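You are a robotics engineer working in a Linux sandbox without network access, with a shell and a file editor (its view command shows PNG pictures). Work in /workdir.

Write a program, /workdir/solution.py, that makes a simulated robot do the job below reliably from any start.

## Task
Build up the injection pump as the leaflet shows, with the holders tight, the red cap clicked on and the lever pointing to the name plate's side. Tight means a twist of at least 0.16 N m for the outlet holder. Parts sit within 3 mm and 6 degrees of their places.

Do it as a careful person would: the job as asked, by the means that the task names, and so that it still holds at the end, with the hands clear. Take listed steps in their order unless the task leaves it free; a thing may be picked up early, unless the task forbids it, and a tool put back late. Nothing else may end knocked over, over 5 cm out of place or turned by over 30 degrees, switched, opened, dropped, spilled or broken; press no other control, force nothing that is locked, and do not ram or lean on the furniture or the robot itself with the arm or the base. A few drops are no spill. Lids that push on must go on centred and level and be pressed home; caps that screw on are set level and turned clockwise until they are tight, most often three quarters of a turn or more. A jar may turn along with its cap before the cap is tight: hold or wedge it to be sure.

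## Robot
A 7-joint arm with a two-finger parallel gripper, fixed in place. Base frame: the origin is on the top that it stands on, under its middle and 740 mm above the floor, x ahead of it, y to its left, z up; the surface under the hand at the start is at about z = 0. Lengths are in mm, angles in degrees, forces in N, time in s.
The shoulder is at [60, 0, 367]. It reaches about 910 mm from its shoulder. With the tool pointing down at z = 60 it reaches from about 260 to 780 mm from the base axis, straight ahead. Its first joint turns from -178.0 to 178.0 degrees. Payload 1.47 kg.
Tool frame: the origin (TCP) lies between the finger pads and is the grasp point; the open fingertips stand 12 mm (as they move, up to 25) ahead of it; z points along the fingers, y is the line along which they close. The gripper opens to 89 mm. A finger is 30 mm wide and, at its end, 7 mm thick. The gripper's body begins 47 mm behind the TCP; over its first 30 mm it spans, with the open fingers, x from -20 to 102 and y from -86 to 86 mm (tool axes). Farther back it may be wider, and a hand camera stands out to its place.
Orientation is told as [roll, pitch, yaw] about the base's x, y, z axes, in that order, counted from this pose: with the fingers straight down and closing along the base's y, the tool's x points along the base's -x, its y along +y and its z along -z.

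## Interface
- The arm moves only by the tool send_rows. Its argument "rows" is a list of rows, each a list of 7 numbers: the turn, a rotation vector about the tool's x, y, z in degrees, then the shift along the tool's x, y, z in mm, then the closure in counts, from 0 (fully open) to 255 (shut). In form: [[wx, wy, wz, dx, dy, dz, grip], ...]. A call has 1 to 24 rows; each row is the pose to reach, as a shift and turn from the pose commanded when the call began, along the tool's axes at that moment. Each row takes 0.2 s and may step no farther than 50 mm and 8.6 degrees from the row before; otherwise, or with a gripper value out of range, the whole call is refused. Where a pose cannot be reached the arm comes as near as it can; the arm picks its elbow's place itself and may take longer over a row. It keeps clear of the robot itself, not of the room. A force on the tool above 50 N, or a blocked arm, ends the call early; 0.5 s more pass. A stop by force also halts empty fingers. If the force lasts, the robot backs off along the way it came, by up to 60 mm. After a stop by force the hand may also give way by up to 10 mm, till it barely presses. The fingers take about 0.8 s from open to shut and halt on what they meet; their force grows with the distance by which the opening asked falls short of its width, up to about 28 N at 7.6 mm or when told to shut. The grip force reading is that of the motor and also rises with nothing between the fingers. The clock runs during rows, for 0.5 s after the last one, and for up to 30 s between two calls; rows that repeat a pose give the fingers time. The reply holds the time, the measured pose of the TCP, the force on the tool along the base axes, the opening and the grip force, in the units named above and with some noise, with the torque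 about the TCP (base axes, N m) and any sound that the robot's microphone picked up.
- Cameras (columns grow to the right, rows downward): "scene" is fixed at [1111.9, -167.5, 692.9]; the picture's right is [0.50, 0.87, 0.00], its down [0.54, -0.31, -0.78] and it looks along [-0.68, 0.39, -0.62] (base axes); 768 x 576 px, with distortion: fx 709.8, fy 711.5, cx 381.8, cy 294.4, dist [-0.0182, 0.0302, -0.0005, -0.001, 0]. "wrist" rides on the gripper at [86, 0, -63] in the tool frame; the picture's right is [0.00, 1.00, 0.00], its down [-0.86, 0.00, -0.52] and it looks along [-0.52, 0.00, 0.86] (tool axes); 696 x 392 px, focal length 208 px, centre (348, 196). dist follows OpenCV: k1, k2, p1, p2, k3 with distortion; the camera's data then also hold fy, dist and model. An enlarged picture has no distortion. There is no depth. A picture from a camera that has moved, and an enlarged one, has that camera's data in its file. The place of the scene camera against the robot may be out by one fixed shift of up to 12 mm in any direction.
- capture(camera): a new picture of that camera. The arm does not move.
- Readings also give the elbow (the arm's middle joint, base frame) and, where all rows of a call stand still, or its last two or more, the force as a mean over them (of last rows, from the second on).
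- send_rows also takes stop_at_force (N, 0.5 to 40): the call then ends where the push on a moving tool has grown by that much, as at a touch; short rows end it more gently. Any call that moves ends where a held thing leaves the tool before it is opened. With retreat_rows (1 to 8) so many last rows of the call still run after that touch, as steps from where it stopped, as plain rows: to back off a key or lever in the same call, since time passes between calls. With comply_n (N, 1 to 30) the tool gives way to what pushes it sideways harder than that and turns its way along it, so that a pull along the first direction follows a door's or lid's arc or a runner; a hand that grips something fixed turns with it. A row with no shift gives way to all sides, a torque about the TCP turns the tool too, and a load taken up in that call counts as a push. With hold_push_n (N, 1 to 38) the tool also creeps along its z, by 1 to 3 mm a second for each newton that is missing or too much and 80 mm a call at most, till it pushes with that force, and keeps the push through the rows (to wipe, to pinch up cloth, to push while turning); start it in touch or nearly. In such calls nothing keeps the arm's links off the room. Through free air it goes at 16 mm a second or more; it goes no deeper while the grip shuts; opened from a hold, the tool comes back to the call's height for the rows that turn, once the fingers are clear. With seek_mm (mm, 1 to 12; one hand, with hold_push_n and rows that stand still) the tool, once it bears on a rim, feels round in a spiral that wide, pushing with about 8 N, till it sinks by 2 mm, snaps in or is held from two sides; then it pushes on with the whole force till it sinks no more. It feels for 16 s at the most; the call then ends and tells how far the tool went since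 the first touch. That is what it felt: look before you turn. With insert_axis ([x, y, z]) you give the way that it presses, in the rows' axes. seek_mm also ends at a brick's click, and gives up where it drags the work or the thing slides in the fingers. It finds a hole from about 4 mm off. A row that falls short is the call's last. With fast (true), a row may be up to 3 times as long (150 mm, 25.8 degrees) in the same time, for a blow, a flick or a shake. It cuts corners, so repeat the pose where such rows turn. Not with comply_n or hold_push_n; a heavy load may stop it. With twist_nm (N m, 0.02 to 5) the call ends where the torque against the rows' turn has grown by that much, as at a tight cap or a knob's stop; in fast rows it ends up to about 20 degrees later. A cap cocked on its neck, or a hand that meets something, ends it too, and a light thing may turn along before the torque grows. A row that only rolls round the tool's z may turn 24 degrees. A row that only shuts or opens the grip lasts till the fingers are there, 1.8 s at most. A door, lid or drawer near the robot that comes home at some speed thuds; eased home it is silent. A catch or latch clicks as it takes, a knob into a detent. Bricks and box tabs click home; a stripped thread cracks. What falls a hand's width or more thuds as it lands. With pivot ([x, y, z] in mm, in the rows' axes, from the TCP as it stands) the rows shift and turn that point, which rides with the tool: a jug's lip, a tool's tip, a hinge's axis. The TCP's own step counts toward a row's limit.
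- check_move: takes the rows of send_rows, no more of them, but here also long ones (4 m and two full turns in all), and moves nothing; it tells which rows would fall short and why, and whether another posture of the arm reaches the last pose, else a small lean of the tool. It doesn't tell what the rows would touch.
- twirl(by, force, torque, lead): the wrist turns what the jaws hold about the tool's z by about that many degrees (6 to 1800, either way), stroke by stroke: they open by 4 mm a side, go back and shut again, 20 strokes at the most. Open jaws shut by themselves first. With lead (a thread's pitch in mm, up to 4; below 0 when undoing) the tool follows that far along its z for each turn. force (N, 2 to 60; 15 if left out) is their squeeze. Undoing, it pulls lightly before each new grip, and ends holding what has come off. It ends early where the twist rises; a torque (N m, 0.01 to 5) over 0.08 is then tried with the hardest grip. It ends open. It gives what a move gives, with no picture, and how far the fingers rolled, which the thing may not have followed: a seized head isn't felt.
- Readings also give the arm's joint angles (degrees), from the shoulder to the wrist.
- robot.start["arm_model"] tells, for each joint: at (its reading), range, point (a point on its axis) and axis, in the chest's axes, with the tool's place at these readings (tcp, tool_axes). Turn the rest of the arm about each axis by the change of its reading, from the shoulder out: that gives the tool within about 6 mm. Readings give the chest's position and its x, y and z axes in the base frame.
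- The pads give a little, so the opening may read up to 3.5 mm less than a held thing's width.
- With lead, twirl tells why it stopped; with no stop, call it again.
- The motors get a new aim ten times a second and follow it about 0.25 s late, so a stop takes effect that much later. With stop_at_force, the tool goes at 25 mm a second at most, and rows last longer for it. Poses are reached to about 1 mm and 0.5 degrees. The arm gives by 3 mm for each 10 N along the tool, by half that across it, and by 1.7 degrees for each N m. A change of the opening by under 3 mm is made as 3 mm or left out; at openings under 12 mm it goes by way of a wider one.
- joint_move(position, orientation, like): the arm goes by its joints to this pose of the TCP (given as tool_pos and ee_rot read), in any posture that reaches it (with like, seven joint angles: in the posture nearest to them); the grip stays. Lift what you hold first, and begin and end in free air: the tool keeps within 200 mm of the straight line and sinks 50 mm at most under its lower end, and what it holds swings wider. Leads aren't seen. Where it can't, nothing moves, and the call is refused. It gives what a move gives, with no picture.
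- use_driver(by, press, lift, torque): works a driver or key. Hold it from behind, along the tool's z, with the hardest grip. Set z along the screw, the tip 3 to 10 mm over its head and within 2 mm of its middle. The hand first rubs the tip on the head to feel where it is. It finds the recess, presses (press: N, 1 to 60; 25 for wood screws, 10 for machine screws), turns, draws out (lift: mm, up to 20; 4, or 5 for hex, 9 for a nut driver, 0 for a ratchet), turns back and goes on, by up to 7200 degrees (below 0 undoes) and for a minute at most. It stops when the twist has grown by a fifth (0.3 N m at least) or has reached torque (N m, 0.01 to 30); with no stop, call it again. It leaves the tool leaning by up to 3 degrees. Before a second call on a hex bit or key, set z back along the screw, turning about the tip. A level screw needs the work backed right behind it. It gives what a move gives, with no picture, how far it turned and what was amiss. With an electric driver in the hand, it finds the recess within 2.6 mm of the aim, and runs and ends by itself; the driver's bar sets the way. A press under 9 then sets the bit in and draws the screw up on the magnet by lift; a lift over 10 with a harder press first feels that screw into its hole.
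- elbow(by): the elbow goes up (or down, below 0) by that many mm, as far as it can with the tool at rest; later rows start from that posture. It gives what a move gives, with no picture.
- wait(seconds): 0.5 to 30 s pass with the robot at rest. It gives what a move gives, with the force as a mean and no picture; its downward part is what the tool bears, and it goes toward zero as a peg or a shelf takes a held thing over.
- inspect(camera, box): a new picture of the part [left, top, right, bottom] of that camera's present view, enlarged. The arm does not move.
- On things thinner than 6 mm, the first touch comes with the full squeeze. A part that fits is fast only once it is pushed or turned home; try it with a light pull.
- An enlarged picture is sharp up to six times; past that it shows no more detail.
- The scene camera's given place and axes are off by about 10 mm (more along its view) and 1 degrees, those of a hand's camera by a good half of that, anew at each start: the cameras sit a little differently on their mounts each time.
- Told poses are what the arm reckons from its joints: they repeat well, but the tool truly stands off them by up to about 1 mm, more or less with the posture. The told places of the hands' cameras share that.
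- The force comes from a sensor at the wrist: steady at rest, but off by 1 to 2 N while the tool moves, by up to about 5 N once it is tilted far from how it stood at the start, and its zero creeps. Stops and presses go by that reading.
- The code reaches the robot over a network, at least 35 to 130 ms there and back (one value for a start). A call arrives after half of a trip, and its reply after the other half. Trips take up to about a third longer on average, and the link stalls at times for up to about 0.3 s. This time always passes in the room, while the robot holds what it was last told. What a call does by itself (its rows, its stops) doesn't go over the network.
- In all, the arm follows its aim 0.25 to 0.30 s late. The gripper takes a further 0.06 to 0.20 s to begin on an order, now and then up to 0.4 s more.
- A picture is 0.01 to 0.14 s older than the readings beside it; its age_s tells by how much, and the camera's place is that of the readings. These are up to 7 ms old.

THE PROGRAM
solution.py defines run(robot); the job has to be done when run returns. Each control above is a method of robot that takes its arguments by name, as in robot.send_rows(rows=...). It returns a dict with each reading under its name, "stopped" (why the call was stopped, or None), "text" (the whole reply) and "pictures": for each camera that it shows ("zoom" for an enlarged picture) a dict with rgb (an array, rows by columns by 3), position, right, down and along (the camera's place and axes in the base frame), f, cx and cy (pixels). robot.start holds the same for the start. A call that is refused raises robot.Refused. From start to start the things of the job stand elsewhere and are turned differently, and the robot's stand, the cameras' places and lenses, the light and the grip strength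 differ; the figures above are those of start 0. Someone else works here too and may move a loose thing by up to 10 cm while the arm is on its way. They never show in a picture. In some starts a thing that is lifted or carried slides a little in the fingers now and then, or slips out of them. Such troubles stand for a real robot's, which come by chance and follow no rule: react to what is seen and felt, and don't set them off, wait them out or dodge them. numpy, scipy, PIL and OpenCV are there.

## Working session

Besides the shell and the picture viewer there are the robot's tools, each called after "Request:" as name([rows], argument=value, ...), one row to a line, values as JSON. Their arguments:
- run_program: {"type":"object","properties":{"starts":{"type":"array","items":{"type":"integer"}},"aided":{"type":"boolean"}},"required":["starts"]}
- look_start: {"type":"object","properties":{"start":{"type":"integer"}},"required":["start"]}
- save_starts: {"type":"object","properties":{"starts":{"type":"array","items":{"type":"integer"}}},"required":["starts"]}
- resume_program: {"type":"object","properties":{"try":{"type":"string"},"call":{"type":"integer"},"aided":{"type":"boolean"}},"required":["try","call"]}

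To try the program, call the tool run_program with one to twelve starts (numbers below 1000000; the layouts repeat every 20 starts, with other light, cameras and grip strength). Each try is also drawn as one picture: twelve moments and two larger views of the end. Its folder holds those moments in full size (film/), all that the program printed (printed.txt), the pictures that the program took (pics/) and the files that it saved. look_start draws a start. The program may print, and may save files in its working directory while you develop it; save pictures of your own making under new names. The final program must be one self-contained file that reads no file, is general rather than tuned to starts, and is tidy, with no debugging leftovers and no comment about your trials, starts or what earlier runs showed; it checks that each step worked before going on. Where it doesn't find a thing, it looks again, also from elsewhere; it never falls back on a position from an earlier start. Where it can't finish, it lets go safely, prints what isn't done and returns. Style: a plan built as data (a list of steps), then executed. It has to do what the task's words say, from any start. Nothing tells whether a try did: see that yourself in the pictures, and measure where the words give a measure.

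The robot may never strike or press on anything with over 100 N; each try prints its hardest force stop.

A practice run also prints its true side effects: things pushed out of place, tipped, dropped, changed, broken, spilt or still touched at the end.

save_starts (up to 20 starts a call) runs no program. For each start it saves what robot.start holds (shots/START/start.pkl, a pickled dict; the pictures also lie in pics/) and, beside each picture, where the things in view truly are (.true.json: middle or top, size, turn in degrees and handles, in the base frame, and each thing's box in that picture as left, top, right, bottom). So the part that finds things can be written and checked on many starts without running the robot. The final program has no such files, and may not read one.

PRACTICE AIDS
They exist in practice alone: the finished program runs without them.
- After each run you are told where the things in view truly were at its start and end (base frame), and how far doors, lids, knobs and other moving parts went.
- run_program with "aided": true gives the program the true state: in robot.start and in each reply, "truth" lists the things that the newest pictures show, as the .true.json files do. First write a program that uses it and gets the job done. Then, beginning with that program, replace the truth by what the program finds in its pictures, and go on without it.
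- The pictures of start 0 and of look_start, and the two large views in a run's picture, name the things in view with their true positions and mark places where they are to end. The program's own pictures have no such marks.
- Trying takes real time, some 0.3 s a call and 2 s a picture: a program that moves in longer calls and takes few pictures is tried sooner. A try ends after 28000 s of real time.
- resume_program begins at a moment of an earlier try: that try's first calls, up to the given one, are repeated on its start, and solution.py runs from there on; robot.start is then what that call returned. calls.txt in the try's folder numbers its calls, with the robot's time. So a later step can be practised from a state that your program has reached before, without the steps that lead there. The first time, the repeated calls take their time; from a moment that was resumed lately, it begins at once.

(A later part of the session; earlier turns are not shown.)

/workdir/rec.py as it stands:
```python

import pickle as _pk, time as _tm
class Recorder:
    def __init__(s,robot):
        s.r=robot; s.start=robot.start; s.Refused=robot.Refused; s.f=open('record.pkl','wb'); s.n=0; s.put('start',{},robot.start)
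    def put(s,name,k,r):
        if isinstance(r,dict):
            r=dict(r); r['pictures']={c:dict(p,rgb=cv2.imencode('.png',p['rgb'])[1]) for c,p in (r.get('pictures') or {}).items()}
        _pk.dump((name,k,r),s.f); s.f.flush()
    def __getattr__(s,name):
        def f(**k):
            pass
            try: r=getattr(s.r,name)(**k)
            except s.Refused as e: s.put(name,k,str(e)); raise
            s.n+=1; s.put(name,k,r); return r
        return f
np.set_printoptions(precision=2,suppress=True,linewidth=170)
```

```bash
cd /workdir; ls; wc -l src/*.py; cat build.sh
```

```text
base.py
body.py
body2.py
body3.py
build.sh
dbg.py
dev.py
ed.py
exp.py
exp2.py
exp_head.py
meas.py
mkset.py
mock.py
mont.py
my
pics
rd.py
rec.py
res.py
rev.py
runs
shots
solution.py
src
src_ok028
start0
t1.py
t10.py
t11.py
t12.py
t13.py
t14.py
t15.py
t16.py
t17.py
t18.py
t19.py
t2.py
t20.py
t21.py
t22.py
t23.py
t24.py
t25.py
t26.py
t27.py
t28.py
t29.py
t3.py
t30.py
t31.py
t32.py
t33.py
t34.py
t35.py
t36.py
t37.py
t38.py
t39.py
t4.py
t40.py
t41.py
t42.py
t43.py
t44.py
t45.py
t46.py
t47.py
t48.py
t49.py
t5.py
t50.py
t51.py
t52.py
t53.py
t54.py
t55.py
t56.py
t57.py
t58.py
t59.py
t6.py
t60.py
t7.py
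t8.py
t9.py
   257 src/a_geometry.py
   214 src/b_vision.py
   305 src/c_arm.py
   113 src/d_models.py
    98 src/e_camera.py
    20 src/f_plan.py
   348 src/g_bench.py
   215 src/h_grips.py
   409 src/i_fitter.py
  1979 total
cd /workdir; cat src/[a-y]_*.py dbg.py rec.py ${1:-exp.py} > solution.py; python -c "import solution"
```

```bash
cd /workdir; cat src/a_geometry.py src/b_vision.py
```

```text
"""Builds up the in-line injection pump as its leaflet shows.

Every thing is a solid model. The models' edges are matched to pictures of the
wrist camera to find, measure and check the parts, and the same models keep the
hand and the arm clear of the room. Lengths are in mm, angles in degrees, and a
pose is a 4 x 4 matrix in the robot's base frame.
"""
from contextlib import contextmanager
from dataclasses import dataclass, field, replace
from functools import lru_cache
from itertools import takewhile

import cv2
import numpy as np
from numpy.linalg import inv, norm
from scipy.optimize import least_squares
from scipy.spatial.transform import Rotation

UP = np.array([0.0, 0.0, 1.0])
FINGERS_DOWN = np.diag([-1.0, 1.0, -1.0, 1.0])


class Trouble(Exception):
    """A step did not work out; it may be tried again."""


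# ------------------------------------------------------------------ poses

def shift(x=0.0, y=0.0, z=0.0):
    pose = np.eye(4)
    pose[:3, 3] = x, y, z
    return pose


def turn(axes, degrees):
    pose = np.eye(4)
    pose[:3, :3] = Rotation.from_euler(axes, degrees, degrees=True).as_matrix()
    return pose


def twist(six):
    """The pose for a shift (first three numbers) and a rotation vector, or the poses for a list of them."""
    six = np.array(six, float)
    pose = np.tile(np.eye(4), six.shape[:-1] + (1, 1))
    pose[..., :3, 3] = six[..., :3]
    pose[..., :3, :3] = Rotation.from_rotvec(six[..., 3:], degrees=True).as_matrix()
    return pose


def between(start, end):
    """The shift and rotation vector from one pose to another, in the first one's axes."""
    step = inv(start) @ end
    return np.r_[step[:3, 3], Rotation.from_matrix(step[:3, :3]).as_rotvec(degrees=True)]


def moved(poses, by):
    poses = np.array(poses)
    poses[..., :3, 3] += by
    return poses


def carry(poses, points):
    """Points as they stand after one pose, or after each of many."""
    return points @ poses[..., :3, :3].swapaxes(-1, -2) + poses[..., None, :3, 3]


def unit(vectors):
    return vectors / (norm(vectors, axis=-1, keepdims=True) + 1e-12)


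def angle(a, b):
    return np.degrees(np.arccos(np.clip(np.sum(unit(a) * unit(b), -1), -1, 1)))


def heading(vector):
    return np.degrees(np.arctan2(vector[..., 1], vector[..., 0]))


def grid(*axes):
    return np.stack(np.meshgrid(*axes, indexing="ij"), -1).reshape(-1, len(axes)).astype(float)


def spaced(low, high, spacing):
    return np.linspace(low, high, int(np.ceil(abs(high - low) / spacing)) + 1)


# ----------------------------------------------------------------- solids

class Box:
    """A box along the axes. Only exact pieces are used to measure a pose."""

    def __init__(self, x, y, z, exact=False):
        self.low, self.high = np.sort(np.array([x, y, z], float)).T
        self.exact = exact

    def distance(self, points):
        out = np.maximum(self.low - points, points - self.high)
        return norm(np.maximum(out, 0), axis=-1) + np.minimum(out.max(-1), 0)

    def surface(self, spacing):
        points = grid(*(spaced(a, b, spacing) for a, b in zip(self.low, self.high)))
        return points[self.distance(points) > -1e-6]

    def edges(self, eye, spacing):
        for axis in range(3):
            values = list(zip(self.low, self.high))
            ticks = spaced(*values[axis], spacing)
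            values[axis] = (ticks[1:] + ticks[:-1]) / 2
            points = grid(*values)
            yield points, np.tile(np.eye(3)[axis], (len(points), 1))


class Lathe:
    """An outline of (radius, height) pairs, turned about an upright axis."""
    CELL = 0.1

    def __init__(self, outline, at=(0, 0), exact=True):
        self.outline = np.array(outline, float)
        self.foot = np.array([*at, 0.0])
        self.exact = exact
        radius, bottom, top = self.outline[:, 0].max(), self.outline[:, 1].min(), self.outline[:, 1].max()
        self.low = self.foot + (-radius, -radius, bottom)
        self.high = self.foot + (radius, radius, top)
        self.corner = np.array([0, bottom - 1])
        self.last_cell = np.round(np.array([radius + 1, top - bottom + 2]) / self.CELL)
        inside = np.zeros(self.last_cell[::-1].astype(int) + 1, np.uint8)
        cv2.fillPoly(inside, [np.round((self.outline - self.corner) / self.CELL).astype(np.int32)], 1)
        self.field = self.CELL * (cv2.distanceTransform(1 - inside, cv2.DIST_L2, 5)
                                  - cv2.distanceTransform(inside, cv2.DIST_L2, 5) + inside)

    def distance(self, points):
        x, y, z = np.moveaxis(points - self.foot, -1, 0)
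        wanted = (np.stack([np.hypot(x, y), z], -1) - self.corner) / self.CELL
        cell = np.clip(wanted, 0, self.last_cell)
        index = (cell + 0.5).astype(int)
        value, beyond = self.field[index[..., 1], index[..., 0]], norm(wanted - cell, axis=-1) * self.CELL
        return np.where(beyond > 0, np.hypot(np.maximum(value - 1, 0), beyond + 1), value)

    def ring(self, radius, height, spacing):
        turns = spaced(0, 2 * np.pi, min(spacing / max(radius, 0.1), 0.6))[1:] + 0.03
        out = np.c_[np.cos(turns), np.sin(turns), 0 * turns]
        return self.foot + radius * out + height * UP, np.cross(UP, out)

    def surface(self, spacing):
        return np.vstack([self.ring(*(a + share * (b - a)), spacing)[0]
                          for a, b in zip(self.outline, self.outline[1:])
                          for share in spaced(0, 1, spacing / norm(b - a))[1:]])

    def edges(self, eye, spacing):
        x, y, _ = eye - self.foot
        for radius, height in self.outline:
            if radius:
                yield self.ring(radius, height, spacing)
        for (radius, bottom), (other, top) in zip(self.outline, self.outline[1:]):
            if radius == other and top - bottom > 2.5 and np.hypot(x, y) > radius:
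                heights = spaced(bottom + 0.5, top - 0.5, spacing)
                for side in (-1, 1):
                    limb = np.arctan2(y, x) + side * np.arccos(radius / np.hypot(x, y))
                    yield (self.foot + grid([radius * np.cos(limb)], [radius * np.sin(limb)], heights),
                           np.tile(UP, (len(heights), 1)))


def cylinder(radius, bottom, top, at=(0, 0), exact=False):
    return Lathe([(0, bottom), (radius, bottom), (radius, top), (0, top)], at, exact)


class Placed:
    """A piece set at a pose within a larger shape."""

    def __init__(self, piece, pose):
        self.piece, self.pose, self.exact = piece, pose, piece.exact
        corners = carry(pose, grid(*zip(piece.low, piece.high)))
        self.low, self.high = corners.min(0), corners.max(0)

    def distance(self, points):
        return self.piece.distance(carry(inv(self.pose), points))

    def surface(self, spacing):
        return carry(self.pose, self.piece.surface(spacing))

    def edges(self, eye, spacing):
        for points, along in self.piece.edges(carry(inv(self.pose), eye[None])[0], spacing):
            yield carry(self.pose, points), along @ self.pose[:3, :3].T


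class Shape:
    """A union of boxes and lathed pieces."""
    FAR = 30.0

    def __init__(self, *pieces):
        self.pieces = pieces
        self.low = np.min([piece.low for piece in pieces], 0)
        self.high = np.max([piece.high for piece in pieces], 0)
        self.middle = (self.low + self.high) / 2
        self.radius = norm(self.high - self.low) / 2
        self.corners = grid(*zip(self.low, self.high))

    def distance(self, points, far=FAR):
        """Signed distances of a list of points, capped at far."""
        result = np.full(len(points), far)
        for piece in self.pieces:
            near = within(points, piece.low - far, piece.high + far)
            result[near] = np.minimum(result[near], piece.distance(points[near]))
        return result

    @lru_cache(maxsize=None)
    def surface(self, spacing=5.0):
        return np.vstack([piece.surface(spacing) for piece in self.pieces])

    def edges(self, eye, spacing, exact):
        """The edge points that show from the eye, and the edges' directions there."""
        found = [edge for piece in self.pieces if piece.exact or not exact for edge in piece.edges(eye, spacing)]
        points, along = (np.vstack(column) for column in zip(*found))
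        shown = ~hidden(points, eye, [Thing(self, np.eye(4))], min(2 * self.radius, 120))
        return points[shown], along[shown]


def within(points, low, high):
    """The numbers of the points that lie in a box."""
    index = np.flatnonzero((points[:, 2] < high[2]) & (points[:, 2] > low[2]))
    for axis in (0, 1):
        values = points[index, axis]
        index = index[(values > low[axis]) & (values < high[axis])]
    return index


@dataclass(eq=False)
class Thing:
    shape: Shape
    pose: np.ndarray
    kind: object = None

    @property
    def middle(self):
        return carry(self.pose, self.shape.middle[None])[0]


def distance(things, points, far=Shape.FAR):
    """For points in an array of any form, the distance to the nearest thing."""
    flat = points.reshape(-1, 3)
    result = np.full(len(flat), far)
    for thing in things:
        corners = carry(thing.pose, thing.shape.corners)
        near = within(flat, corners.min(0) - far, corners.max(0) + far)
        if len(near):
            local = carry(inv(thing.pose), flat[near])
            result[near] = np.minimum(result[near], thing.shape.distance(local, far))
    return result.reshape(points.shape[:-1])


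def hidden(points, eye, things, reach):
    """Which points have one of the things on their way to the eye."""
    steps = np.r_[0.4, 0.9, 1.6, 2.6, np.arange(4, max(reach, 5), 3.0)]
    rays = points[:, None] + steps[:, None] * unit(eye - points)[:, None]
    return (distance(things, rays, far=0.5) < -0.15).any(1)


# ----------------------------------------------------------------- vision

class View:
    """A picture and the pose of its camera (x right, y down, z along)."""

    def __init__(self, picture, pose, gains=1.0):
        self.pose, self.eye, self.focal = pose, pose[:3, 3], picture["f"]
        self.centre = np.array([picture["cx"], picture["cy"]]) - 0.5
        self.image = cv2.GaussianBlur((picture["rgb"] * gains).astype(np.float32), (0, 0), 0.8)
        self.size = np.array(self.image.shape[1::-1])

    def project(self, points):
        local = (points - self.eye) @ self.pose[:3, :3]
        return self.focal * local[..., :2] / np.maximum(local[..., 2:], 1) + self.centre

    def scale(self, point):
        """Pixels to the mm at a point."""
        return self.focal / max((point - self.eye) @ self.pose[:3, 2], 1)

    def shows(self, points, border=3):
        pixels = self.project(points)
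        return ((pixels > border) & (pixels < self.size - border)).all(-1)

    def onto(self, pixels, point):
        """Where the rays of pixels meet the level of a point."""
        rays = np.insert((pixels - self.centre) / self.focal, 2, 1, -1) @ self.pose[:3, :3].T
        return self.eye + rays * (point - self.eye)[2] / rays[..., 2:]

    def colours(self, points, image=None):
        """What the picture, or another image of its size, holds at a table of points."""
        image = self.image if image is None else image
        return cv2.remap(image, self.project(points).astype(np.float32), None, cv2.INTER_LINEAR)

    def sees(self, points, covers):
        """Which of the points lie in the picture with nothing in front of them."""
        shown = self.shows(points)
        if shown.any():
            depth = min(norm(points[shown] - self.eye, axis=1).min() - 40, 200)
            shown[shown] = ~hidden(points[shown], self.eye, covers, depth)
        return shown

    def silhouettes(self, things):
        mask = np.zeros(self.image.shape[:2], np.float32)
        for thing in things:
            for piece in thing.shape.pieces:
                points = carry(thing.pose, piece.surface(max(4, norm(piece.high - piece.low) / 12)))
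                points = points[(points - self.eye) @ self.pose[:3, 2] > 25]
                if len(points):
                    cv2.fillConvexPoly(mask, cv2.convexHull(np.round(self.project(points)).astype(np.int32)), 1)
        return mask

    def patch(self, point, cell, half, tint, thinning=0):
        """Maps of the edges and of a tint round a point, in cells of so many mm; and their zoom."""
        zoom = 1 / (cell * self.scale(point))
        warp, size = np.c_[zoom * np.eye(2), half - zoom * self.project(point)], (2 * half + 1,) * 2
        image = cv2.warpAffine(cv2.GaussianBlur(self.image, (0, 0), 0.6 / zoom), warp, size,
                               borderMode=cv2.BORDER_REPLICATE)
        maps = np.dstack([edge_directions(image, thinning), likeness(image, tint) if tint else np.zeros(size)])
        inside = cv2.warpAffine(np.ones(self.image.shape[:2], np.float32), warp, size)
        return (maps * inside[..., None]).astype(np.float32), zoom

    def outline(self, shape, pose, spacing, exact):
        """A shape's visible edge points in its own axes, their pixels, and the edges' normals there."""
        points, along = shape.edges(carry(inv(pose), self.eye[None])[0], spacing, exact)
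        pixels = self.project(carry(pose, points))
        tangents = unit(self.project(carry(pose, points + 0.05 * along)) - pixels)
        cells = np.round(pixels / (spacing * self.scale(pose[:3, 3])))
        kept = slice(None) if exact else np.unique(cells, axis=0, return_index=True)[1]
        return points[kept], pixels[kept], tangents[kept, ::-1] * (1, -1)

    def edges_across(self, pixels, normals, reach):
        """How far along each normal the nearest clear edge lies, and whether there is one."""
        steps = np.arange(-int(reach) - 2, int(reach) + 3)
        profile = 0
        for aside in (-1.5, 0, 1.5):
            at = pixels[:, None] + steps[:, None] * normals[:, None] + aside * (normals[:, None, ::-1] * (1, -1))
            profile = profile + cv2.remap(self.image, at.astype(np.float32), None, cv2.INTER_LINEAR,
                                          borderMode=cv2.BORDER_REPLICATE) / 3
        slope = norm(profile[:, 2:] - profile[:, :-2], axis=2) / 2
        before, here, after = slope[:, :-2], slope[:, 1:-1], slope[:, 2:]
        peaks = np.where((here >= before) & (here >= after), here * np.exp(-(steps[2:-2] / reach) ** 2), 0)
        best = np.arange(len(pixels)), peaks.argmax(1)
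        between_pixels = 0.5 * (before - after) / np.minimum(before - 2 * here + after, -1e-6)
        return steps[2:-2][best[1]] + between_pixels[best], peaks[best] > 1.5


def edge_directions(patch, thinning=0):
    """For each pixel, the doubled angle of the edge there as a vector that grows to 1 with its contrast.

    Thinning weakens smooth shading against sharp edges.
    """
    dx, dy = (cv2.Sobel(patch, cv2.CV_32F, *order, scale=1 / 8) for order in ((1, 0), (0, 1)))
    xx, yy, xy = (dx * dx).sum(2), (dy * dy).sum(2), (dx * dy).sum(2)
    grain, around = np.percentile((xx + yy)[::3, ::3], 30), cv2.GaussianBlur(xx + yy, (0, 0), 1.2)
    return np.dstack([xx - yy, 2 * xy]) / (xx + yy + 6 + 6 * min(grain, 3) + thinning * around)[..., None]


def doubled(normals):
    return np.c_[normals[:, 0] ** 2 - normals[:, 1] ** 2, 2 * normals.prod(1), np.zeros(len(normals))]


def likeness(image, tint):
    """How near each pixel comes to a tint, from 0 to 1."""
    logs = np.log(image + 4)
    return np.exp(-(norm(logs[..., ::2] - logs[..., 1:2] - tint, axis=-1) / (0.14 + 0.42 * norm(tint))) ** 2)


def search(view, shape, poses, reach, cell, tint=None, tinted=None):
    """Slides the shape in each of the poses along the level; gives the best score and the pose with it.

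    The score tells how well the edges agree and, with a tint, how much of the shape or its tinted piece has it.
    """
    middle = Thing(shape, poses[0]).middle
    inner, slack = int(1.3 * shape.radius / cell) + 3, int(reach / cell) + 1
    maps, zoom = view.patch(middle, cell, inner + slack, tint)
    anchor, best = view.project(middle), (-1, poses[0])
    for pose in poses:
        _, pixels, normals = view.outline(shape, pose, 2 * cell, exact=False)
        body = view.project(carry(pose, (tinted or shape).surface())) if tint else anchor[None]
        template = np.zeros((2 * inner + 1, 2 * inner + 1, 3), np.float32)
        for at, weights in ((pixels, doubled(normals)), (body, np.tile([0, 0, 0.5], (len(body), 1)))):
            column, row = np.clip(np.round(zoom * (at - anchor)).astype(int) + inner, 0, 2 * inner).T
            np.add.at(template, (row, column), weights / len(at))
        _, score, _, place = cv2.minMaxLoc(cv2.matchTemplate(maps, template, cv2.TM_CCORR))
        if score > best[0]:
            spot = Thing(shape, pose).middle
            found = view.onto(view.project(spot) + (np.array(place) - slack) / zoom, spot)
            best = score, moved(pose, found - spot)
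    return best


@dataclass
class Evidence:
    """What a picture says about a part that is thought to be there."""
    shown: float = 0.0    # the share of its edges that can be seen
    length: float = 0.0   # their length
    edges: float = 0.0    # how well the picture's edges follow them, up to 1
    colour: float = 0.0   # how much of it has its colour, up to 1


def evidence(view, part, covers, cell=0.7):
    points, pixels, normals = view.outline(part.shape, part.pose, 1.5, exact=False)
    body = carry(part.pose, part.shape.surface(4.0))
    shown, body = view.sees(carry(part.pose, points), covers), body[view.sees(body, covers)]
    if shown.sum() < 10 or not len(body):
        return Evidence()
    half = int(1.4 * part.shape.radius / cell)
    maps, zoom = view.patch(part.middle, cell, half, part.kind.tint)
    on_edges, on_body = (cv2.remap(maps, (zoom * (at[None] - view.project(part.middle)) + half).astype(np.float32),
                                   None, cv2.INTER_LINEAR)[0] for at in (pixels[shown], view.project(body)))
    return Evidence(shown.mean(), 1.5 * shown.sum(), (on_edges * doubled(normals[shown])).sum(1).mean(),
                    on_body[:, 2].mean())


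def likeliest(view, shape, poses, covers, cell=0.6):
    """Of many poses close to the first, the one whose edges the picture follows best."""
    points, _, normals = view.outline(shape, poses[0], 1.5, exact=True)
    shown = view.sees(carry(poses[0], points), covers)
    if shown.sum() < 10:
        return poses[0]
    middle, half = Thing(shape, poses[0]).middle, int((1.4 * shape.radius + 20) / cell)
    maps, zoom = view.patch(middle, cell, half, None, thinning=6)
    at = zoom * (view.project(carry(poses, points[shown])) - view.project(middle)) + half
    scores = (cv2.remap(maps, at.astype(np.float32), None, cv2.INTER_LINEAR) * doubled(normals[shown])).sum(-1)
    return poses[scores.mean(1).argmax()]


def steps_to(limit, step):
    """Values from 0 out to the limit on either side."""
    return np.array(sorted(np.arange(-(limit // step), limit // step + 1) * step, key=abs))


def best_of(fits):
    return max(fits, key=lambda fit: fit[0])


def about_middle(shape, pose, changes, axes=np.eye(4)):
    """The pose after each of the changes, which act along the given axes at the shape's middle."""
    frame = moved(axes, Thing(shape, pose).middle - axes[:3, 3])
    return frame @ np.array(changes) @ inv(frame) @ pose


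def refine(views, shape, pose, leeway, covers=(), axes=np.eye(4), reaches=(1.5, 0.9, 0.5, 0.3)):
    """Fits a pose to the pictures' edges; gives the share of the shape's edges that were found, and the pose.

    Leeway tells how far the pose may be off: three shifts and three turns along the given axes.
    """
    prior = np.diag(np.array(leeway, float) ** -2)
    change, fitted, share = np.zeros(6), pose, 0.0
    for reach in reaches:
        nudged = about_middle(shape, pose, [twist(change + 0.01 * nudge) for nudge in np.eye(6)], axes)
        rows = []
        for view in views:
            scale = view.scale(Thing(shape, pose).middle)
            points, pixels, normals = view.outline(shape, fitted, max(1.2, 3 / scale), exact=True)
            shown = view.sees(carry(fitted, points), covers)
            if shown.any():
                points, pixels, normals = points[shown], pixels[shown], normals[shown]
                offsets, found = view.edges_across(pixels, normals, max(1.5, reach * scale))
                slopes = ((view.project(carry(nudged, points)) - pixels) * normals).sum(-1).T / 0.01
                rows.append(np.c_[np.c_[slopes, offsets] / max(0.4, reach * scale / 3), found])
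        if sum(map(len, rows)) < 20:
            return 0.0, pose
        rows = np.vstack(rows)
        slopes, offsets, found, step = rows[:, :6], rows[:, 6], rows[:, 7], np.zeros(6)
        for _ in range(8):
            weighted = slopes.T * found / (1 + (offsets - slopes @ step) ** 2) * min(1, 40 / len(rows))
            step = np.linalg.solve(weighted @ slopes + prior, weighted @ offsets - prior @ change)
        change = change + step
        fitted = about_middle(shape, pose, [twist(change)], axes)[0]
        share = float(np.mean(found * (abs(offsets - slopes @ step) < 2)))
    return share, fitted
```

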